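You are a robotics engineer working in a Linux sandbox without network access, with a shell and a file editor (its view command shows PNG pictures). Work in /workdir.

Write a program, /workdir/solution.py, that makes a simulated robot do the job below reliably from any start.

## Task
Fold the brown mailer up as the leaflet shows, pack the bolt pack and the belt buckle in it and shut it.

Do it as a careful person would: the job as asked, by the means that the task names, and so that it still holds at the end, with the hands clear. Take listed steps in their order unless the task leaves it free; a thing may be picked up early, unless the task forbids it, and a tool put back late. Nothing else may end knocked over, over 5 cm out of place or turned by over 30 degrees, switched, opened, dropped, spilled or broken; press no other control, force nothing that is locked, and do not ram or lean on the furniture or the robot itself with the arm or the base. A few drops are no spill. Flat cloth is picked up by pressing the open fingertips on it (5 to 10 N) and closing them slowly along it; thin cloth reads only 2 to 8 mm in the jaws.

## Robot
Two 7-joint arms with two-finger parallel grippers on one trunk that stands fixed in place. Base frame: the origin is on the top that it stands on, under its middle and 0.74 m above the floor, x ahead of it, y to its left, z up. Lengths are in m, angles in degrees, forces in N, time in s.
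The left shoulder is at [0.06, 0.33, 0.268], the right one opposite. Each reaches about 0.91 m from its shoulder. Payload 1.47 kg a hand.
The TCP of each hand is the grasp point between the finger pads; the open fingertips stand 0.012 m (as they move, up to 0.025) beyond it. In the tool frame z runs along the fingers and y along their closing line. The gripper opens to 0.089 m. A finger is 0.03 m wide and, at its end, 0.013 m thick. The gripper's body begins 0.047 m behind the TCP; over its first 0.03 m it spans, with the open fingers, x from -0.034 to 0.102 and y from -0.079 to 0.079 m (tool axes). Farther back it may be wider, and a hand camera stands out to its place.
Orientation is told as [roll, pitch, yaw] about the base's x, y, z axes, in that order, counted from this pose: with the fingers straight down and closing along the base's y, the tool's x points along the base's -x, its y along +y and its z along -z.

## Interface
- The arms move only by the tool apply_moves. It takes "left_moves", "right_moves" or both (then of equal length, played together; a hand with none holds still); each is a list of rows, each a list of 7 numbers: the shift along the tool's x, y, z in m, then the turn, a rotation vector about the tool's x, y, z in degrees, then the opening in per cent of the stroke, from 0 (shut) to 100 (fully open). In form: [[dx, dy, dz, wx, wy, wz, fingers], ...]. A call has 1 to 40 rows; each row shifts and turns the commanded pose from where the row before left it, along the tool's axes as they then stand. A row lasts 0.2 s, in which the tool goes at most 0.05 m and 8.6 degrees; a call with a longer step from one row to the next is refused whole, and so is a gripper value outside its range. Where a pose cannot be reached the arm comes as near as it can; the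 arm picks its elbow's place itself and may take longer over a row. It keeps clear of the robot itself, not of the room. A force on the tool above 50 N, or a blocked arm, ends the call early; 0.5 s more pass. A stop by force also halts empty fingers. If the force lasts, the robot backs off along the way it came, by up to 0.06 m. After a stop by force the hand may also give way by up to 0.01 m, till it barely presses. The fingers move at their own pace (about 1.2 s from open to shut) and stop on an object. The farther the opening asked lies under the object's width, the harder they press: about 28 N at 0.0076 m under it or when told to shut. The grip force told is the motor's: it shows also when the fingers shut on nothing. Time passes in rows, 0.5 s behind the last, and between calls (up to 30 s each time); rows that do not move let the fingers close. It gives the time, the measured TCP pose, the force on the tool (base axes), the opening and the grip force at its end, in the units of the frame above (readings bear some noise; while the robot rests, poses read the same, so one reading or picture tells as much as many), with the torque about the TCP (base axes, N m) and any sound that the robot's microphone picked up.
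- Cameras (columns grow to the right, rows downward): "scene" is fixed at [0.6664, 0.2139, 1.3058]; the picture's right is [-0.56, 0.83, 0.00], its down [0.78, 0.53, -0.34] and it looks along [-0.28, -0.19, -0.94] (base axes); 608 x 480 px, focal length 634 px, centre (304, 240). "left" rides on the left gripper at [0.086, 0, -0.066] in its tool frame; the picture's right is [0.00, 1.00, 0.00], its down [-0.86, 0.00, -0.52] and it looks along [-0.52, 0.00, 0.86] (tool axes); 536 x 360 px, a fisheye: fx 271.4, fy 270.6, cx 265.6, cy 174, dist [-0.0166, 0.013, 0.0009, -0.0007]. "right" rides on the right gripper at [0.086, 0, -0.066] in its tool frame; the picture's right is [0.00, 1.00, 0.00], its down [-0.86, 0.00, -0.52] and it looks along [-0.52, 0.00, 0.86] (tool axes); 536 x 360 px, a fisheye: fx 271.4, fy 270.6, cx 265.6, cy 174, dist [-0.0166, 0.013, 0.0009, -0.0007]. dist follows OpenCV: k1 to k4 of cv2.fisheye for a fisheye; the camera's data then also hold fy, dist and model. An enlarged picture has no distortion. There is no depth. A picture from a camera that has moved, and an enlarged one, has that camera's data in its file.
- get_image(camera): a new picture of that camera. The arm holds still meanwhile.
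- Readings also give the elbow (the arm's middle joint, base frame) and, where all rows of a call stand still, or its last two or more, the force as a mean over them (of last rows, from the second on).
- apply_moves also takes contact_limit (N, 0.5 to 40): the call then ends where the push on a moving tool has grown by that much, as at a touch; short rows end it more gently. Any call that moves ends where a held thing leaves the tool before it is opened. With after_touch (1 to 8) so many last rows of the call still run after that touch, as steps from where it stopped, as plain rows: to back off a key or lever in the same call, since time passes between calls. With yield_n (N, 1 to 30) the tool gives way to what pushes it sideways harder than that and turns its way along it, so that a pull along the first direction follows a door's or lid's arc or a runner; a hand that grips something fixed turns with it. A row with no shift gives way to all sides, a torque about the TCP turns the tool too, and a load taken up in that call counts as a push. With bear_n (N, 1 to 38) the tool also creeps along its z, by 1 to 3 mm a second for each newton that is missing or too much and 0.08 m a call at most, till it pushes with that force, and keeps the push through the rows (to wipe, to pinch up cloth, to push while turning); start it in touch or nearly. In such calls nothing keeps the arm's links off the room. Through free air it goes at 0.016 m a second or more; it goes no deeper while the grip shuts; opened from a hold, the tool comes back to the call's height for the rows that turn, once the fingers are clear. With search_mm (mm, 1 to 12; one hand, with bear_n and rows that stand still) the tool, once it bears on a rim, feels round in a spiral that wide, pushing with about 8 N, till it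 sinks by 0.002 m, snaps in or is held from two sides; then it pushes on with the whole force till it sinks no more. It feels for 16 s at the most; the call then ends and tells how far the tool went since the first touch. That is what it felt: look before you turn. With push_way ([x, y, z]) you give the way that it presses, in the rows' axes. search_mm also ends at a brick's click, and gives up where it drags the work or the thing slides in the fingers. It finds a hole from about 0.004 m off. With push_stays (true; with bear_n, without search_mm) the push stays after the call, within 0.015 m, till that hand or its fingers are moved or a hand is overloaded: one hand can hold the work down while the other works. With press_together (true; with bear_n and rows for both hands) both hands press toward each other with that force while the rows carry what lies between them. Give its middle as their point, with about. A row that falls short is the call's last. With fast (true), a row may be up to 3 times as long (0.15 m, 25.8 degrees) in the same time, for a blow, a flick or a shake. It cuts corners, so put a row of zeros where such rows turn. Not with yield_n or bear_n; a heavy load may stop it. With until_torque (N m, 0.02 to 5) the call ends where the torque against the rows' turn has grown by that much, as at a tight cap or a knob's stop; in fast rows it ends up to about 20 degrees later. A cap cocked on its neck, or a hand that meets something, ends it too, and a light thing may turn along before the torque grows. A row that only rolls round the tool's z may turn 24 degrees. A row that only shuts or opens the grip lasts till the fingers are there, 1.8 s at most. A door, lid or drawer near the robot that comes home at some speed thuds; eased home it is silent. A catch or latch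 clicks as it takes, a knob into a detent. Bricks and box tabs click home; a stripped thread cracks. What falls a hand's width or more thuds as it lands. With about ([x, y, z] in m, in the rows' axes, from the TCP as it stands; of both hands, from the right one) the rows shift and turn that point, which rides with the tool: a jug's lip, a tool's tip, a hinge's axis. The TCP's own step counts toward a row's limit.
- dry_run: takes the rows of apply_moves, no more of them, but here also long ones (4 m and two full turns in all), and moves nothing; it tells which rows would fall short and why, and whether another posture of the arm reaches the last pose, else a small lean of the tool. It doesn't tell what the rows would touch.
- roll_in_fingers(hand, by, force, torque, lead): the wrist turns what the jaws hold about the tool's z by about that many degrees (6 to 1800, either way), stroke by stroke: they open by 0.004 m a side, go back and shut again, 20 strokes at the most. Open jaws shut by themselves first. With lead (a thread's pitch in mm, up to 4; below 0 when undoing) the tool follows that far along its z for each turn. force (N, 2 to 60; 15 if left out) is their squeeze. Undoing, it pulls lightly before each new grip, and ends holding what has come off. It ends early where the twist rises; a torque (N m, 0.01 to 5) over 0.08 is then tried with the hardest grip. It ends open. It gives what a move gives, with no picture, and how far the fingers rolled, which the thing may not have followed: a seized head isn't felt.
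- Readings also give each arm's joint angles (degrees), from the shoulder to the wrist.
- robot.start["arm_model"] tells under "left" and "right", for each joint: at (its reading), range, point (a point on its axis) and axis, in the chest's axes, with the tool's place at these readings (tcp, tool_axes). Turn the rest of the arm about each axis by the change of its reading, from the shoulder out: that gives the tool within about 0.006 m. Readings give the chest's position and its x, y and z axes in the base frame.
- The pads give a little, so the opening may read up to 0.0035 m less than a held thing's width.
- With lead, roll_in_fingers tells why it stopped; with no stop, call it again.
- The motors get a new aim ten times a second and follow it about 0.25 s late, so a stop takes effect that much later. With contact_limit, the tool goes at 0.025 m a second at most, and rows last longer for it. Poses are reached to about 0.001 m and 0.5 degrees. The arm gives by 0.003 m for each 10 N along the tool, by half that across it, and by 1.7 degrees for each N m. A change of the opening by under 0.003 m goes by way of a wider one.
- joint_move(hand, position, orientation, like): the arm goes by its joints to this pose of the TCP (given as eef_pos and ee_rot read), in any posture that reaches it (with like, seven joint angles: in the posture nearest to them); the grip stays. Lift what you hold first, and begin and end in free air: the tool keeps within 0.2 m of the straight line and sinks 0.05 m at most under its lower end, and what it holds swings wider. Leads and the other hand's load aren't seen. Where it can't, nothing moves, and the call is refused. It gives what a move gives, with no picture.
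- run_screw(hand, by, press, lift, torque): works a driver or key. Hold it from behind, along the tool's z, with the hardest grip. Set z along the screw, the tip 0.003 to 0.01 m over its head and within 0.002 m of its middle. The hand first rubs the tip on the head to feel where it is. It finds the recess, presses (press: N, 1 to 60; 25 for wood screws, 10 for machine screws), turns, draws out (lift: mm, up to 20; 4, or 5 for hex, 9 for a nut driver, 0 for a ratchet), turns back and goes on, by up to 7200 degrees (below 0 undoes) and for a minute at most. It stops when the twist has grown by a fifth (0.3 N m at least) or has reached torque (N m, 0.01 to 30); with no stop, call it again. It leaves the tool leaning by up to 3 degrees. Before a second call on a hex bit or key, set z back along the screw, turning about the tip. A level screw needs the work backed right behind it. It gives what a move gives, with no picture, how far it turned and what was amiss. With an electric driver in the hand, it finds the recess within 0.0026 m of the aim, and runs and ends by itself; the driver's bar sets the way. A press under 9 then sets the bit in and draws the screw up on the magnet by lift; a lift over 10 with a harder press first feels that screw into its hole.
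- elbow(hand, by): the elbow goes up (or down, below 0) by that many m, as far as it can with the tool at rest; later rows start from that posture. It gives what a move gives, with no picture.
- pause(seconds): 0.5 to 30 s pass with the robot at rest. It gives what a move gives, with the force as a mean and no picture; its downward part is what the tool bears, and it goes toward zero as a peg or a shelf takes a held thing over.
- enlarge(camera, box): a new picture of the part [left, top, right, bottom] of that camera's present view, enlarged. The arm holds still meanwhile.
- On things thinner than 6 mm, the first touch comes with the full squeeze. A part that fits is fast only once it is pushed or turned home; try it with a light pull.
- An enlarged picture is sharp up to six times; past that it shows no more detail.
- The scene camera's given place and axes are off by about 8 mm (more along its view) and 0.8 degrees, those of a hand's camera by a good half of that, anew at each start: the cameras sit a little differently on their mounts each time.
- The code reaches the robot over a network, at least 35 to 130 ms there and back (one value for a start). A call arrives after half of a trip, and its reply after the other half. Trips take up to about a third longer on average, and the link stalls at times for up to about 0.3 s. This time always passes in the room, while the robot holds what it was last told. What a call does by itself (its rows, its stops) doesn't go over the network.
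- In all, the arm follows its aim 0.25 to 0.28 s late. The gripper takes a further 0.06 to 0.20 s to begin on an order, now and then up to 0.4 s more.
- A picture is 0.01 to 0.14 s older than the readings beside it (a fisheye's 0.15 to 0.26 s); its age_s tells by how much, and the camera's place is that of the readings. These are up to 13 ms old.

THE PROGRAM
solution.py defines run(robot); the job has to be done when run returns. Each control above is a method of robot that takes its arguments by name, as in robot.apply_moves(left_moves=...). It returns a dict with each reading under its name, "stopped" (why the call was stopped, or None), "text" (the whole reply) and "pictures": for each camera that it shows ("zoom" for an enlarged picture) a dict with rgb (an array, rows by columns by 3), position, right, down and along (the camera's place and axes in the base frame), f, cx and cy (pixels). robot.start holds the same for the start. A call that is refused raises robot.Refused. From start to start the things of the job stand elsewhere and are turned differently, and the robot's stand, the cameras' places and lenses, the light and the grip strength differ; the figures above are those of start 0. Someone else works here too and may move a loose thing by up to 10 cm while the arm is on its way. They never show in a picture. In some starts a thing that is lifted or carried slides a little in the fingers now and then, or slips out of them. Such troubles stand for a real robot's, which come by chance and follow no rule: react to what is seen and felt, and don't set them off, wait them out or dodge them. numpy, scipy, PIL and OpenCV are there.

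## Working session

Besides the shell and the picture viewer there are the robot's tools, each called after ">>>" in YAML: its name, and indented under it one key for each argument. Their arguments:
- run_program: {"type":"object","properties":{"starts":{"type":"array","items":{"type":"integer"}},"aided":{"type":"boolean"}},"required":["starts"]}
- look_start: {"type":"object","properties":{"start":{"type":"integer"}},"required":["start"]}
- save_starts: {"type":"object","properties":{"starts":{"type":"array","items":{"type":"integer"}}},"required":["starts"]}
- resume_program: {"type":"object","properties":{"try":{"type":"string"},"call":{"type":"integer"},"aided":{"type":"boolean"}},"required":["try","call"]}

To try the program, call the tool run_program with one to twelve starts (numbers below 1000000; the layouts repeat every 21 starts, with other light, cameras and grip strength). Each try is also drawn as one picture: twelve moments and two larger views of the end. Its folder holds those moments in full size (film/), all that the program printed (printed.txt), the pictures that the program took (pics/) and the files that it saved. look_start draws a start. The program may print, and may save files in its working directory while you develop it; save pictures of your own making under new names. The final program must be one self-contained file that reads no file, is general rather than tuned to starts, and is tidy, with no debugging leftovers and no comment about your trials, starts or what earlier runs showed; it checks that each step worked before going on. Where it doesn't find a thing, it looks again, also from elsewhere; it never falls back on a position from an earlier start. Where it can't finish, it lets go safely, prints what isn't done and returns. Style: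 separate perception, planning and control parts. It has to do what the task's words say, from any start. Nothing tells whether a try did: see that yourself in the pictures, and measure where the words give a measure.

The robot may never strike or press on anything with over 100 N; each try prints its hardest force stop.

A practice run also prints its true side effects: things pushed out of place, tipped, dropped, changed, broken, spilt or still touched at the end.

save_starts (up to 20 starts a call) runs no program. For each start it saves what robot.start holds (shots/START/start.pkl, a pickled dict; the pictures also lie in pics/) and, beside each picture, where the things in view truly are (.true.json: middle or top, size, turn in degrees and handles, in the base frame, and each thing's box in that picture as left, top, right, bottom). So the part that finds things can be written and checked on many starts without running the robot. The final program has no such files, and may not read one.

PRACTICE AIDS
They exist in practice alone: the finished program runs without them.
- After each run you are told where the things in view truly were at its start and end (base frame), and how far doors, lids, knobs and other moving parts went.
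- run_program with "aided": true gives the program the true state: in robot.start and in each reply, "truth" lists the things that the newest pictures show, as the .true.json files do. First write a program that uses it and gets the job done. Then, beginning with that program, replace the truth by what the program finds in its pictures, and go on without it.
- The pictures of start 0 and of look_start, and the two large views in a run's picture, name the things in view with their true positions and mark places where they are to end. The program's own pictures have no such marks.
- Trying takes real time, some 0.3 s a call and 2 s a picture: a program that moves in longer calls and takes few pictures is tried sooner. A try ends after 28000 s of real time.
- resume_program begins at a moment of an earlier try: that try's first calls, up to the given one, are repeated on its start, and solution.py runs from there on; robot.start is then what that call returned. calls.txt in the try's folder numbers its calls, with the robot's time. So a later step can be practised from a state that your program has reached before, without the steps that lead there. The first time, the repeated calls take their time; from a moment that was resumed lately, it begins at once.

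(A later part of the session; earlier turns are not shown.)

```bash
cd /workdir; ls; ls src dev runs | head -150; wc -l src/*.py
```

```text
dev
pics
runs
shots
solution.py
src
start0
dev:
carve.py
dbg.py
e0.py
e1.py
e10.py
e11.py
e12.py
e13.py
e14.py
e15.py
e16.py
e2.py
e3.py
e4.py
e5.py
e6.py
e7.py
e8.py
e9.py
edge.py
fake.py
flt.py
hook.py
kin.py
last.sh
lib.py
map.py
mk.sh
mont.py
off.py
old_strokes.py
pk.py
plan.py
rect.py
s1.py
s2.py
s3.py
s4.py
s5.py
s6.py
s7.py
s8.py
src_v1
src_v2
t1.py
t10.py
t11.py
t12.py
t13.py
t14.py
t15.py
t16.py
t17.py
t18.py
t19.py
t2.py
t20.py
t21.py
t22.py
t23.py
t24.py
t25.py
t26.py
t27.py
t28.py
t29.py
t3.py
t30.py
t31.py
t32.py
t33.py
t34.py
t35.py
t36.py
t37.py
t38.py
t39.py
t4.py
t5.py
t6.py
t7.py
t8.py
t9.py
viz.py

runs:
002_start1
002_start11
002_start8
003_start11
004_start11
005_start11
006_start12
007_start8
008_start14
009_start14
010_start11
012_start33
013_start11
014_start11
015_start11
016_start11
017_start11
018_start2
019_start14
020_start14
021_start14
022_start14
023_start14
024_start14
025_start14
026_start14
027_start14
028_start14
029_start14
030_start14
031_start14
032_start14
033_start14
034_start14
035_start14
036_start14
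037_start14
038_start14
039_start1
039_start12
039_start13
039_start35
039_start5
039_start8
040_start0
040_start14
040_start3
040_start9
041_start3
042_start3
043_start3
044_start0
044_start1
044_start12
044_start14
044_start3
044_start9

src:
a_base.py
b_arm.py
c_see.py
d_strokes.py
  159 src/a_base.py
  214 src/b_arm.py
  319 src/c_see.py
  290 src/d_strokes.py
  187 src/e_control.py
  384 src/f_job.py
 1553 total
```

```bash
cd /workdir; cat src/d_strokes.py
```

```text
# ====================================================================== planning: the strokes
# A stroke is a dict of paths of the hand, in the order of their use. It is laid out in the mailer's frame for the
# side at +u; a mirrored frame gives the other side.

def slant(deg):
    """The direction in the v-z plane that rises by `deg` from +v."""
    return np.array([0, cos(deg), sin(deg)])


def on_front_wall(u, angle, reach):
    return np.array([u, -HALF_DEPTH, CARD / 2]) + reach * slant(180 - angle)


def on_lid(u, wall, lid, reach):
    """A point of the lid; `wall` and `lid` are the rise of the back wall and of the lid."""
    return np.array([u, HALF_DEPTH, CARD / 2]) + WALL * slant(wall) + reach * slant(lid)


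def slide(start, goal, by, bulge=(0, 0)):
    """The frames of a mailer that slides from start to goal and turns by `by` on the way."""
    return [Frame(start.x + (goal.x - start.x) * f + bulge[0] * sin(180 * f),
                  start.y + (goal.y - start.y) * f + bulge[1] * sin(180 * f), start.yaw + by * f)
            for f in np.linspace(0, 1, 15)[1:]]


def work_place(room, side, shift):
    """Where the mailer stands while this side is worked on: its flap then overhangs the table's edge."""
    if side > 0:
        return Frame(min(.29, room.front - .06), shift - .07, -60)
    return Frame(room.front - .092, shift - .085, 147)


def way_round(room, box, items):
    """The shift of the work places and the bulge of the slide to the first, such that the card keeps clear of the items."""
    outline = np.array([(*point, 0) for panel in PANELS.values() for a, b in zip(panel[3], panel[3][1:])
                        for point in np.linspace(a, b, 5)])
    low = outline[(np.abs(outline[:, 1]) < .12) & (outline[:, 0] < 0)]

    def merit(shift, bulge):
        first = work_place(room, 1, shift)
        swept = [frame.to_base(outline) for frame in slide(box, first, -((box.yaw - first.yaw) % 360), bulge)[3:]]
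        swept = np.concatenate(swept + [work_place(room, -1, shift).to_base(low)])
        gap = min(np.linalg.norm(swept - item.frame.origin, axis=1).min() - item.size[0] / 2 for item in items)
        return min(gap, .025) - .2 * shift - .02 * np.linalg.norm(np.subtract(bulge, (.06, -.02)))
    return max(((shift, (x, y)) for shift in (0, .02, .04, .06) for x in (.03, .06) for y in (-.05, -.02, .01)), key=lambda w: merit(*w))


def view_stroke(target, azimuth, elevation, distance, roll, width):
    """Sets the hand's camera off from the target by that bearing and distance, with the target clear of the fingers."""
    R = Frame(0, 0, 0).hand((0, 0, 0), bearing(azimuth, elevation + 17), bearing(azimuth, elevation - 73)).R
    R = turn(bearing(azimuth, elevation), roll) @ R
    return dict(view=[Hand(target + distance * bearing(azimuth, elevation) - R @ (.086, 0, -.066), R, width)])


def pinch_place(room, box):
    """Where the flat blank has to lie for its front wall to be pinched."""
    return Frame(room.front - .066, np.clip(box.y, -.12, .05), np.clip(box.yaw, 35, 50))


def drag_stroke(room, box, goal, u):
    """Sets the open fingertips on the flat blank at u and draws it towards the goal, as far as they stay over the table.

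    The blank turns with fingers on a side wall; with fingers on its floor it only slides."""
    by = wrap(goal.yaw - box.yaw) if u else 0
    beyond = max(0, Frame(goal.x, goal.y, box.yaw + by).to_base(u * U)[0] - room.front + .06)
    hands = [frame.hand((u, 0, .009), UP, U if u else V, STROKE)
             for frame in [box] + slide(box, Frame(goal.x - beyond, goal.y, 0), by)]
    return dict(approach=[hands[0].backed(.11), hands[0]], drag=hands)


def stroke_end(box, path):
    """Where a mailer ends that follows the hand along a level path."""
    spin = path[-1].R @ path[0].R.T
    x, y, _ = path[-1].p + spin @ (box.origin - path[0].p)
    return Frame(x, y, box.yaw + np.degrees(np.arctan2(spin[1, 0], spin[0, 0])))


def front_wall_stroke(box, skew, angle):
    """Pinches the front wall where it overhangs the table, and folds it from `angle` to well past upright."""
    def pinch(angle, width=0.):
        along = slant(180 - angle)
        return box.hand(on_front_wall(.06, angle, .036), along * cos(skew) + U * sin(skew), U * cos(skew) - along * sin(skew), width)
    start = pinch(angle, .03)
    return dict(approach=[start.backed(.06).shifted(.1 * UP), start.backed(.06), start],
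                fold=[pinch(a) for a in np.linspace(angle, 130, 14)],
                ease=[pinch(a) for a in range(120, 79, -10)],
                leave=[pinch(80, .03), pinch(80, .03).backed(.09)])


def holder(box, angle, width=0., u=-.046, reach=.028, lean=22):
    """The hand that holds the mailer by its front wall and leans away from the side that is worked on."""
    return box.hand(on_front_wall(u, angle, reach), slant(180 - angle) * cos(lean) - U * sin(lean), -U, width)


def carry_stroke(frames, angle, grip):
    """Grips the front wall, which stands at about `angle`, and slides the mailer through the frames."""
    start = holder(frames[0], 86, .05, **grip).shifted(frames[0].axes @ (0, -.04 * cos(angle), 0))
    end = holder(frames[-1], 86, .04, **grip)
    return dict(approach=[start.backed(.07), start],
                carry=[holder(frame, 90, **grip) for frame in frames],
                leave=[holder(frames[-1], 86, **grip), end, end.backed(.08)])


def back_wall_stroke(box, wall, lid):
    """Pinches the lid's wing and, by way of the lid, folds the back wall as far as it goes."""
    def pinch(wall, lid, width=0.):
        return box.hand(on_lid(.108, wall, lid, .072), U, slant(lid), width)
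    start = pinch(wall, lid, .03)
    return dict(approach=[start.backed(.05).shifted(.12 * UP), start.backed(.05), start],
                lift=[pinch(*angles) for angles in np.linspace((wall, lid), (70, 70), 8)],
                fold=[pinch(a, 75) for a in (80, 90, 100, 110, 120, 130, 140, 148, 154)],
                ease=[pinch(*a) for a in ((140, 73), (125, 68), (105, 62), (88, 55))],
                leave=[pinch(88, 55, .04), pinch(88, 55, .04).backed(.06)])


def ear_stroke(box, out):
    """Sweeps the front (out = -1) or back (out = 1) ear round with the shut fingers, far past square."""
    def paddle(angle):
        rise, roll, swing = 36, 0, 0
        if out > 0:
            rise, roll = np.interp(angle, (50, 110), (29, 36)), np.interp(angle, (40, 80), (30, 0))
            swing = np.interp(angle, (0, 50, 100), (0, -15, 0))
        along, outward = bearing(-out * angle, 0), bearing(out * (90 - angle), 0)
        aim = bearing(swing, rise), slant(90 - roll)
        R = Frame(0, 0, 0).hand((0, 0, 0), *aim).R
        clear = CARD / 2 + .015 * abs(outward @ R[:, 0]) + .008 * abs(outward @ R[:, 1])
        return box.hand(np.array([.09, out * HALF_DEPTH, .022 if out > 0 else .034]) + .038 * along + clear * outward, *aim)
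    start = paddle(0).shifted(box.axes @ (0, out * .022, 0))
    return dict(approach=[start.shifted(box.axes @ (.07, 0, .05 * (out < 0))), start.shifted(box.axes @ (.05, 0, 0)), start],
                fold=[paddle(a) for a in (0, 20, 40, 60, 80, 100, 120, 135, 160 if out > 0 else 153)],
                leave=[paddle(120), paddle(90), paddle(90).shifted(box.axes @ (.075, 0, .01))])


def nudge_stroke(box):
    """Pushes the lid's wing from behind, which sets the back wall upright again."""
    points = ((.175, .02, .05), (.175, .15, .05), (.112, .15, .055), (.112, .125, .08), (.112, .098, .097),
              (.112, .125, .075), (.19, .125, .075))
    return dict(nudge=[box.hand(p, bearing(0, 22), UP) for p in points])


def astride(box, u, z, pitch=90, width=.034):
    """The hand astride the side wall, told by the tip of its inner finger."""
    middle = np.array([u, 0, z]) - width / 2 * bearing(0, pitch + 90)
    return box.hand(middle, bearing(0, pitch) - np.interp(pitch, (45, 65), (0, .2)) * V, -V, width)


def wall_grip(box, z, width):
    return astride(box, .09 - width / 2, z, 90, width)


def side_wall_stroke(box):
    """Scoops the side flap up, rolls it over the ears, and squeezes and draws its tabs into the floor's slots."""
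    def scoop(angle, pitch, width=0., reach=.112):
        u, _, z = np.array([.0933, 0, CARD / 2]) + reach * bearing(0, angle) + .01 * bearing(0, angle - 90)
        return astride(box, u, z, pitch, width)

    def path(*points):
        return [astride(box, *p) for p in points]
    return dict(approach=path((.26, .08, 42, 0), (.25, -.025, 42, 0), (.207, -.025, 42, 0)),
                lift=[scoop(a, 42) for a in range(0, 61, 10)] + [scoop(75, 45, .034, .106), scoop(90, 55, .034, .102)],
                bend=path((.085, .098, 62), (.07, .085, 65), (.064, .07, 65)),
                crease=path((.075, .07, 65, .024), (.083, .069, 65, .018), (.083, .06, 65, .018)),
                roll=path((.079, .062, 65, .022), (.074, .059, 65, .026), (.069, .054, 68, .03), (.064, .045, 76),
                          (.063, .032, 85), (.064, .022)),
                squeeze=path((.072, .022, 90, .025), (.078, .024, 90, .019)) + [wall_grip(box, .029, .009), wall_grip(box, .033, .002)],
                draw=[wall_grip(box, .018, .002)],
                release=[wall_grip(box, .022, .002), wall_grip(box, .022, .03), wall_grip(box, .085, .03)],
                press=path((.084, .085, 90, 0), (.084, .07, 90, 0), (.084, .055, 90, 0)),
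                leave=path((.084, .1, 90, 0)))


def turn_stroke(box, frames):
    """Carries the mailer by its finished side wall."""
    def grip(frame, z=.04, width=0.):
        return frame.mirrored(box.side).hand((.09, -.01, z), UP, -V, width)
    return dict(approach=[grip(box, .12, .03), grip(box, width=.03)],
                carry=[grip(box)] + [grip(f, .044) for f in frames] + [grip(frames[-1])],
                leave=[grip(frames[-1], width=.03), grip(frames[-1], .13, .03)])


def tuck_stroke(box, wall, lid):
    """Pinches the tuck flap's end and folds it a little past square; it has to stay springy to hold the lid."""
    def pinch(angle, width=0.):
        along = slant(lid + angle)
        return box.hand(on_lid(.057, wall, lid, LID) + .027 * along, U + .2 * along, along, width)
    return dict(approach=[pinch(0, .08).backed(.1), pinch(0, .08)],
                fold=[pinch(a) for a in range(0, 111, 10)],
                ease=[pinch(a) for a in (95, 80, 65)],
                leave=[pinch(65, .03), pinch(65, .03).backed(.1)])


def on_wing(wall, lid, angle, reach):
    """A point of the wing, and the direction in which the wing stands from its hinge."""
    across = U * cos(angle) + slant(lid + 90) * sin(angle)
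    return on_lid(WING_HINGE, wall, lid, .066) + reach * across, across


def wing_bend_stroke(box, wall, lid):
    """Pinches the wing and bends it up."""
    def pinch(angle, width=0.):
        return box.hand(*on_wing(wall, lid, angle, .028), slant(lid), width)
    return dict(approach=[pinch(0, .06).backed(.08), pinch(0, .06)],
                fold=[pinch(a) for a in range(0, 81, 10)],
                ease=[pinch(60), pinch(45)],
                leave=[pinch(45, .03), pinch(45, .03).backed(.06)])


def wing_squeeze_stroke(box, wall, lid, lower):
    """Sweeps the wing over with one finger and squeezes it against the lid, so that it stays folded.

    With `lower`, the same grip then tips the lid forwards."""
    def sweep(angle):
        tip = on_wing(wall, lid, angle, .04)[0] + .003 * on_wing(wall, lid, angle - 90, 0)[1]
        return box.hand(tip - .03 * slant(lid + 90), U, slant(lid), .052)

    def squeeze(rise, width=0.):
        tip = on_lid(.05, wall, rise, .066) + (.003 + .1 * width) * slant(rise + 90)
        return box.hand(tip, U + .3 * lower * slant(rise), slant(rise), width)
    rest = 125 if lower else lid
    return dict(approach=[sweep(15).backed(.05), sweep(15)],
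                sweep=[sweep(a) for a in range(30, 141, 10)],
                squeeze=[squeeze(lid, .052), squeeze(lid)],
                lower=[squeeze(a) for a in np.linspace(lid, 148, 11) if lower],
                leave=[squeeze(136)] * lower + [squeeze(rest), squeeze(rest, .04), squeeze(rest, .04).backed(.1)])


def item_grip(item, frame, level, lean, way):
    """The shut hand on an item at that frame and level. The wrist leans along its length; the camera is at the end `way`."""
    height = level + .35 * item.size[2] + .012 * abs(sin(lean))
    tip = item.grip - .006 * sin(lean), 0, height
    return frame.hand(tip, bearing(0, 90 - lean), way * bearing(0, -lean), item.size[1]).opened(0.)


def pick_stroke(item, lean, way):
    grip = item_grip(item, item.frame, item.level, lean, way)
    round_it = grip.opened(.056 if item.level else .074)
    return dict(approach=[round_it.backed(.1), round_it.backed(.035)], down=[round_it], lift=[grip.shifted(.02 * UP)])


def place_strokes(item, lean, way, box, goal, packed):
    """Ways to carry the picked item to the goal, turning either way round, and to set it down there.

    One that is packed comes in past the lid's wings, and is eased against the back wall to leave room for the tuck flap."""
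    level, height = (CARD, .085) if packed else (0., .085 if item.level or item.frame.y * goal.y < 0 else .04)
    u = np.clip(box.from_base(item.frame.origin)[0], -.19, .19)
    gates = [Frame(*box.to_base((u, v, 0))[:2], goal.yaw) for v in (-.005, -.05)] if packed else [goal]
    down = item_grip(item, goal, level + .002, lean, way)
    rest = down.shifted(box.axes @ (0, .009 * packed, 0))
    free = rest.opened(item.size[1] + .007)
    by = wrap(goal.yaw - item.frame.yaw)
    return [dict(carry=[item_grip(item, frame, height, lean, way) for frame in [item.frame] + slide(item.frame, gate, spin) + [goal]],
                 lower=[down], settle=[rest], leave=[free, free.shifted(.09 * UP)])
            for gate in gates for spin in (by, by - 360 * np.sign(by)) if abs(spin) < 290]


def free_spots(room, box, item, others):
    """Places on the table from where the item is easily packed, whichever way it lies."""
    front = min(.29, room.front - .065)
    spots = [(front, box.y + .27), (.21, box.y + .24), (front, box.y + .33), (front, box.y - .23), (front, box.y - .29)]
    return [spot for spot in spots if np.linalg.norm(spot - item.values[:2]) > .03
            and all(np.linalg.norm(spot - other.values[:2]) > .12 for other in others)]


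def backstop_stroke(box):
    """Sets the open fingertips behind the back wall."""
    stop = box.hand((-.02, HALF_DEPTH + .006, .03), slant(18), -UP, .07)
    return dict(approach=[stop.backed(.06), stop], leave=[stop.backed(.08)])


def shut_stroke(box):
    """Straddles the ridge of lid and tuck flap, leads the flap in behind the front wall and presses the lid down."""
    def spanning(lid, clear, front, width):
        rear = on_lid(0, 89, lid, .05) + (CARD / 2 + clear) * slant(lid - 90)
        across = unit(front - rear)
        return box.hand((front - width / 2 * across) if front[2] > .07 else (rear + width / 2 * across), np.cross(across, U), U, width)

    def straddle(lid, tuck, clear, width):
        on_flap = on_lid(0, 89, lid, LID) + .036 * slant(lid + tuck) + CARD / 2 * slant(lid + tuck - 90)
        return spanning(lid, clear, on_flap, width)

    def press(lid):
        return spanning(lid, 0, np.array([0, -.06, .07]), .066)
    start = straddle(116, 52, .02, .085)
    return dict(approach=[start.backed(.06), start],
                lead=[straddle(*a) for a in ((125, 62, .02, .085), (133, 76, .014, .085), (139, 92, .008, .078),
                                             (144, 104, .004, .07), (149, 112, 0, .062), (154, 110, 0, .062), (158, 107, 0, .062))],
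                press=[press(164), press(173), press(179)],
                leave=[press(179).backed(.08)])
```

```bash
cd /workdir; cat src/f_job.py
```

```text
# ====================================================================== the job

class Job:
    """The steps of the job. The left hand holds the mailer and the right hand folds it."""

    def __init__(self, robot):
        self.arms = Arms(robot, Room())
        self.eyes = Eyes(self.arms)
        self.mailer, self.items = Mailer(), [bolt_pack(), belt_buckle()]
        self.shift, self.bulge = 0., (0, 0)
        self.side = 0          # the side of the mailer that faces the right arm, once it is at a work place
        self.hold = None       # while the left hand holds the front wall: its pose for an angle of that wall

    @property
    def room(self):
        return self.arms.room

    @property
    def box(self):
        return self.mailer.frame

    def steps(self):
        """Each step: its name, the folds to look at again before another try, the method and its arguments."""
        pack, buckle = self.items
        return [('measuring the table', None, self.measure_table),
                ('looking round', None, self.survey),
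                ('folding the front wall', None, self.raise_front_wall),
                ('folding the back wall', ['back', 'lid'], self.raise_back_wall),
                ('folding the first ears', [], self.fold_ears, 1),
                ('locking the first side wall', [], self.roll_wall, 1),
                ('turning the mailer round', None, self.turn_round, 1),
                ('folding the second ears', [], self.fold_ears, -1),
                ('locking the second side wall', [], self.roll_wall, -1),
                ('folding the tuck flap', ['lid', 'tuck'], self.fold_tuck, -1),
                ('folding the first wing', ['lid', ('wing', -1)], self.fold_wing, -1, False),
                ('turning the mailer back', None, self.turn_round, -1),
                ('packing the bolt pack', [], self.pack, pack, .03),
                ('packing the belt buckle', [], self.pack, buckle, -.031),
                ('folding the second wing', ['lid', ('wing', 1)], self.fold_wing, 1, True),
                ('shutting the lid', ['lid', 'tuck'], self.shut)]

    # ------------------------------------------------------------------ helpers

    def right(self, stroke, *names, **options):
        for name in names:
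            self.arms.move('right', stroke[name], **options)

    def mind(self):
        """Has the arms keep clear of the mailer as it stands now."""
        placed = self.mailer.placements()
        self.room.work = [('tray', self.box.axes, self.box.origin, ((-.145, -.07, -1), (.145, .07, .07)))]
        self.room.work += [('lid', *placed[i], self.mailer.slabs[i].bounds) for i in self.mailer.branch('lid')]

    def look(self, *folds):
        """Sees where the mailer is, and how the named folds stand."""
        self.mind()
        azimuth = self.box.yaw + {1: -20, -1: 200}[self.side] if self.side else -45
        self.eyes.find_mailer(self.mailer, azimuth, folds)
        self.mind()

    def check(self, folds):
        """`folds` gives the angle that each fold should have now and the least that will do."""
        for key, (angle, _) in folds.items():
            self.mailer[key] = angle
        self.look(*folds)
        for key, (_, least) in folds.items():
            if self.mailer[key] < least:
                raise Trouble(f'the {key if isinstance(key, str) else key[0]} panel stands at {self.mailer[key]:.0f} degrees')

    def take_hold(self, side, **grip):
        """Has the left hand hold the mailer by its front wall, upright, at the work place for this side.

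        Where the left hand cannot fetch the mailer, the right hand brings it."""
        goal = work_place(self.room, side, self.shift)
        for _ in range(7):
            by = wrap(goal.yaw - self.box.yaw)
            there = np.linalg.norm(goal.origin - self.box.origin) < .012 and abs(by) < 5
            if self.hold and self.hold.keywords == grip and there and self.arms.opening('left') > .0015:
                return
            if self.hold:
                self.let_go()
                self.look('front')
                continue
            frames = [self.box] + ([] if there else slide(self.box, goal, by, (0, 0) if self.side else self.bulge))
            frames, angle = [frame.mirrored(side) for frame in frames], min(self.mailer['front'], 86)
            self.arms.park('right')
            try:
                arm, stroke = 'left', self.arms.prepare('left', carry_stroke(frames, angle, grip), margin=.005 if there else .012)
            except NoWay:
                self.arms.park('left')
                arm, stroke = 'right', self.arms.prepare('right', carry_stroke(frames, angle, dict(u=.035, lean=0)), either_way=True)
            try:
                self.arms.reach(arm, stroke['approach'])
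                self.arms.grip(arm, 0)
                self.arms.feel(arm, 'the front wall', .0015, .006)
                self.arms.move(arm, stroke['carry'], step=.02)
                self.mailer.put(frames[-1])
                self.mailer['front'], self.side = 90, side
                if arm == 'left':
                    self.hold = partial(holder, frames[-1], **grip)
                else:
                    self.arms.move(arm, stroke['leave'], step=.02, sliding=True)
                    self.mailer['front'] = angle
            except Trouble as trouble:
                print(trouble)
                self.arms.withdraw(arm)
                self.arms.park(arm)
            self.look('front')
        raise Trouble('the mailer does not come to its work place')

    def recover(self):
        """After trouble, sets down what a hand carries and takes the hands out of the work; the holding hand stays."""
        for arm in ('right',) if self.hold else ('right', 'left'):
            hand = self.arms.aim[arm]
            if hand.width == 0 and self.arms.opening(arm) > .035:
                self.arms.move(arm, [hand.shifted((.025 - hand.p[2]) * UP)], step=.005, contact_limit=4.)
            if self.room.gaps(arm, self.arms.joints(arm), None).min() < .015:
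                self.arms.withdraw(arm)

    def let_go(self):
        if self.hold:
            hold, self.hold = self.hold, None
            self.arms.move('left', [hold(86), hold(86, .04), hold(86, .04).backed(.08)], step=.02, sliding=True)
            self.arms.park('left')

    # ------------------------------------------------------------------ steps

    def measure_table(self):
        """Measures the right camera and the table, which tells where the shelf is. Till then the left arm keeps still."""
        pictures = list(islice(self.eyes.pictures('right', (.2, .22, 0), [(-90, 45), (-110, 45), (-70, 40), (-90, 32)], .52), 1))
        pictures += self.eyes.calibrate('right', self.mailer)
        self.arms.room = Room(table_edge(pictures, 0, np.arange(-.4, .36, .004)), table_edge(pictures, 1, np.arange(.12, .3, .002)))

    def survey(self):
        """Measures the left camera and finds the things to be packed."""
        self.arms.park('right')
        self.eyes.calibrate('left', self.mailer)
        for item, first in zip(self.items, (-1, 1)):
            self.eyes.find_item(item, self.box, [(.2, first * y) for y in (.31, -.31, 0)])
        self.arms.park('left')

    def drag(self):
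        goal = pinch_place(self.room, self.box)
        for u in (-.125, .125, 0) if abs(wrap(goal.yaw - self.box.yaw)) > 8 else (0, -.125):
            try:
                stroke = self.arms.prepare('right', drag_stroke(self.room, self.box, goal, u), either_way=True, margin=.012)
                break
            except NoWay:
                continue
        else:
            raise NoWay('the right arm does not reach the blank')
        self.right(stroke, 'approach', step=.02)
        if self.arms.move('right', [self.arms.aim['right'].shifted(-.012 * UP)], step=.003, contact_limit=2.):
            sink = self.arms.aim['right'].p - stroke['drag'][0].p - .002 * UP
            self.arms.move('right', [hand.shifted(sink) for hand in stroke['drag']], step=.008, swing=4)
            self.mailer.put(stroke_end(self.box, stroke['drag']))
        self.arms.move('right', [self.arms.aim['right'].backed(.1)], step=.02)

    def reach_front_wall(self):
        """Draws the blank forward and round till a finger can get under its front wall. Gives the stroke that folds it."""
        for _ in range(10):
            self.look('front')
            angle = self.mailer['front']
            if self.box.to_base(on_front_wall(.06, 0, .036))[0] > self.room.front + .02 or angle > 25:
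                try:
                    strokes = [front_wall_stroke(self.box, skew - self.box.yaw, angle) for skew in (42, 50, 58)]
                    return self.arms.prepare('right', *strokes, margin=.02)
                except NoWay:
                    pass
            self.drag()
        raise Trouble('the blank does not follow the fingers')

    def raise_front_wall(self):
        stroke = self.reach_front_wall()
        self.right(stroke, 'approach')
        self.arms.grip('right', 0)
        self.arms.feel('right', 'the front wall', .0015, .006)
        self.right(stroke, 'fold', 'ease', 'leave')
        self.check({'front': (72, 50)})
        self.shift, self.bulge = way_round(self.room, self.box, self.items)

    def raise_back_wall(self):
        self.take_hold(1, lean=4)
        wall, lid = self.mailer['back'], self.mailer['back'] + self.mailer['lid']
        stroke = self.arms.prepare('right', back_wall_stroke(self.box, wall, lid))
        self.right(stroke, 'approach')
        self.arms.grip('right', 0)
        self.arms.feel('right', 'the wing', .0015, .006)
        self.right(stroke, 'lift')
        self.arms.move('left', [self.hold(85), self.hold(80)])
        self.right(stroke, 'fold')
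        self.arms.wait(10)
        self.right(stroke, 'ease', 'leave')
        self.arms.move('left', [self.hold(85), self.hold(90)])
        self.mailer['lid'] = -38
        self.check({'back': (84, 70), 'lid': (-38, -90)})

    def fold_ears(self, side):
        self.take_hold(side)
        box = self.box.mirrored(side)
        for out in (-1, 1):
            stroke = self.arms.prepare('right', ear_stroke(box, out) | (nudge_stroke(box) if out > 0 and side > 0 else {}))
            self.right(stroke, 'approach', 'fold')
            self.arms.wait(10)
            self.right(stroke, *list(stroke)[2:])
        self.check({('front ear', side): (88, 55), ('back ear', side): (88, 55)})

    def roll_wall(self, side):
        self.take_hold(side)
        stroke = self.arms.prepare('right', side_wall_stroke(self.box.mirrored(side)))
        clicks = self.arms.clicks
        self.right(stroke, 'approach', 'lift', 'bend', sliding=True)
        self.right(stroke, 'crease', step=.005, sliding=True)
        self.arms.wait(4)
        self.right(stroke, 'roll', step=.006, sliding=True)
        for _ in range(3):
            self.right(stroke, 'squeeze', 'draw', step=.002, sliding=True)
            self.right(stroke, 'release', sliding=True)
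            self.right(stroke, 'press', step=.004)
            self.right(stroke, 'leave')
            if self.arms.clicks >= clicks + 2:
                break
            self.right(dict(again=[stroke['roll'][-1].backed(.07), stroke['roll'][-1]]), 'again', step=.006)
        else:
            raise Trouble('the tabs of the side wall have not clicked')
        for name in ('outer', 'top', 'inner', 'front ear', 'back ear'):
            self.mailer[name, side] = 90
        self.look()

    def turn_round(self, side):
        """Turns the mailer by a finished side wall, the lid passing outside, till the other side is at hand."""
        self.let_go()
        self.mailer['front'] = 86
        self.look()
        goal = work_place(self.room, -side, self.shift)
        goal = Frame(max(goal.x, .26), goal.y, goal.yaw)
        frames = slide(self.box, goal, -side * ((side * (self.box.yaw - goal.yaw) + 90) % 360 - 90))
        stroke = self.arms.prepare('right', turn_stroke(self.box.mirrored(side), frames), either_way=True)
        self.arms.reach('right', stroke['approach'])
        self.arms.grip('right', 0)
        self.arms.feel('right', 'the side wall', .006, .014)
        self.right(stroke, 'carry', step=.02, swing=7)
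        self.right(stroke, 'leave')
        self.mailer.put(goal)
        self.side = -side
        self.look()

    def lid_angles(self):
        return self.mailer['back'], self.mailer['back'] + self.mailer['lid']

    def fold_tuck(self, side):
        stroke = self.arms.prepare('right', tuck_stroke(self.box.mirrored(side), *self.lid_angles()))
        self.right(stroke, 'approach')
        self.arms.grip('right', 0)
        self.arms.feel('right', 'the tuck flap', .0015, .006)
        self.right(stroke, 'fold')
        self.arms.wait(3)
        self.right(stroke, 'ease', 'leave')
        self.check({'tuck': (62, 40)})

    def fold_wing(self, side, last):
        """Folds a wing of the lid so that it stays. After the last one, the lid is tipped forwards."""
        self.take_hold(side, **(dict(reach=.036) if last else {}))
        box = self.box.mirrored(side)
        if self.mailer['wing', side] < 25:
            stroke = self.arms.prepare('right', wing_bend_stroke(box, *self.lid_angles()))
            self.right(stroke, 'approach')
            self.arms.grip('right', 0)
            self.arms.feel('right', 'the wing', .0015, .006)
            self.right(stroke, 'fold', 'ease', 'leave')
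        stroke = self.arms.prepare('right', wing_squeeze_stroke(box, *self.lid_angles(), last))
        self.right(stroke, 'approach', 'sweep', 'squeeze', sliding=True)
        self.arms.feel('right', 'the wing on the lid', .005, .014)
        if last:
            self.let_go()
            self.right(stroke, 'lower', sliding=True)
            self.mailer['lid'] = 33
        self.arms.wait(10)
        self.right(stroke, 'leave', sliding=True)
        self.check({'lid': (self.mailer['lid'], -90), ('wing', side): (103, 80)})

    def pack(self, item, u):
        """Lays the item across the mailer's floor at u. One that lies awkwardly is first set down in easy reach."""
        for _ in range(6):
            self.eyes.find_item(item, self.box, [item.frame.origin, self.box.origin, (.2, -.31), (.2, .31)])
            outline = self.box.from_base(item.rim()[:, 0])
            if (outline.min(0)[:2] > (u - .045, -.05)).all() and (outline.max(0)[:2] < (u + .045, .059)).all():
                return
            self.carry(item, *self.reach_item(item, self.box.to_base((u, 0, 0))))
            self.look()
        raise Trouble(f'the {item.name} does not come to lie in the mailer')

    def reach_item(self, item, place):
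        """Brings a hand over the item, ready to take it to its place or else to a free spot. Gives what `carry` needs."""
        arms = sorted(OTHER, key=lambda arm: -abs(SHOULDER[arm][1] - item.frame.y))
        spots = free_spots(self.room, self.box, item, [other for other in self.items if other is not item])
        plans = [(arm, 0, way, True) for way in (1, -1) for arm in arms]
        plans += [(arm, lean, way, False) for lean in (0, 20, -20, 35, -35, 50, -50) for arm in arms for way in (1, -1)]
        for margin in (.015, .006):
            for arm, lean, way, packed in plans:
                pick, at = pick_stroke(item, lean, way), ('table', 'tray') if packed or item.level else ('table',)
                if max(best_postures(self.room, arm, [whole(pick)], self.arms.joints(arm), None, at), key=itemgetter(0), default=[0])[0] < margin:
                    continue
                goals = [[Frame(*place[:2], self.box.yaw - 90 * way)]] if packed else \
                        [[Frame(*spot, item.frame.yaw + spin) for spin in (0, 60, -60, 120, -120)] for spot in spots]
                for group in goals:
                    strokes = {id(s): (s, goal) for goal in group for s in
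                               (pick | rest for rest in place_strokes(item, lean, way, self.box, goal, packed))}
                    try:
                        stroke = self.arms.prepare_past(arm, [s for s, _ in strokes.values()], at, margin)
                        return arm, stroke, partial(pick_stroke, item, lean, way), strokes[id(stroke)][1]
                    except NoWay:
                        continue
        raise NoWay(f'the {item.name} is out of reach')

    def carry(self, item, arm, stroke, pick, goal):
        """Picks the item up after a last look at it and takes it to the goal. If something is in the way there, it is put back."""
        seen, held = item.frame, (f'the {item.name}', item.size[1] - .007, item.size[1] + .004)
        if not locate_item(item, self.eyes.picture(arm), seen.origin, .03, self.box) or abs(wrap(item.frame.yaw - seen.yaw)) > 12:
            raise Trouble(f'the {item.name} is no longer where it was')
        stroke |= pick()
        self.arms.move(arm, stroke['approach'], step=.02)
        self.arms.reach(arm, stroke['down'], 8.)
        self.arms.grip(arm, 0)
        self.arms.feel(arm, *held)
        self.arms.move(arm, stroke['lift'] + stroke['carry'], step=.02, swing=7)
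        self.arms.feel(arm, *held)
        self.arms.move(arm, stroke['lower'], step=.004, contact_limit=4.)
        if self.arms.aim[arm].p[2] > stroke['lower'][0].p[2] + .02:
            self.arms.move(arm, stroke['carry'][::-1] + stroke['lift'], step=.02, swing=7)
            self.arms.move(arm, [stroke['down'][0].opened(0.)], step=.004, contact_limit=4.)
            self.arms.grip(arm, stroke['down'][0].width)
            self.arms.move(arm, stroke['approach'][::-1])
            return
        above = (self.arms.aim[arm].p[2] - stroke['lower'][0].p[2]) * UP
        self.arms.move(arm, [hand.shifted(above) for hand in stroke['settle']], step=.003)
        self.arms.grip(arm, stroke['leave'][0].width)
        self.arms.move(arm, stroke['leave'][1:])
        item.put(goal)
        self.arms.park(arm)

    def shut(self):
        stop = self.arms.prepare('left', backstop_stroke(self.box), either_way=True)
        self.arms.move('left', stop['approach'])
        stroke = self.arms.prepare('right', shut_stroke(self.box), either_way=True)
        self.right(stroke, 'approach')
        self.right(stroke, 'lead', 'press', step=.004, swing=3, sliding=True)
        self.right(stroke, 'leave')
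        self.arms.move('left', stop['leave'])
        for key in (('wing', 1), ('wing', -1), 'front', 'back', 'lid'):
            self.mailer[key] = 90
        self.mind()
        self.arms.park('left')
        self.check({'lid': (89, 84), 'tuck': (92, 80)})
        self.arms.park('right')


def run(robot):
    job = Job(robot)
    steps = job.steps()
    failures = 0
    while steps and failures < 3:
        name, folds, step, *arguments = steps[0]
        try:
            if failures:
                job.recover()
                if folds is not None:
                    job.look(*folds)
            step(*arguments)
            steps, failures = steps[1:], 0
        except (Trouble, robot.Refused) as trouble:
            print(f'Trouble in {name}: {trouble}')
            failures += 1
    if steps:
        for way_out in (job.recover, job.let_go):
            try:
                way_out()
            except (Trouble, robot.Refused) as trouble:
                print(f'Trouble in letting go: {trouble}')
        print('Not done: ' + ', '.join(name for name, *_ in steps) + '.')
    else:
        print('The mailer is folded, packed and shut.')
```

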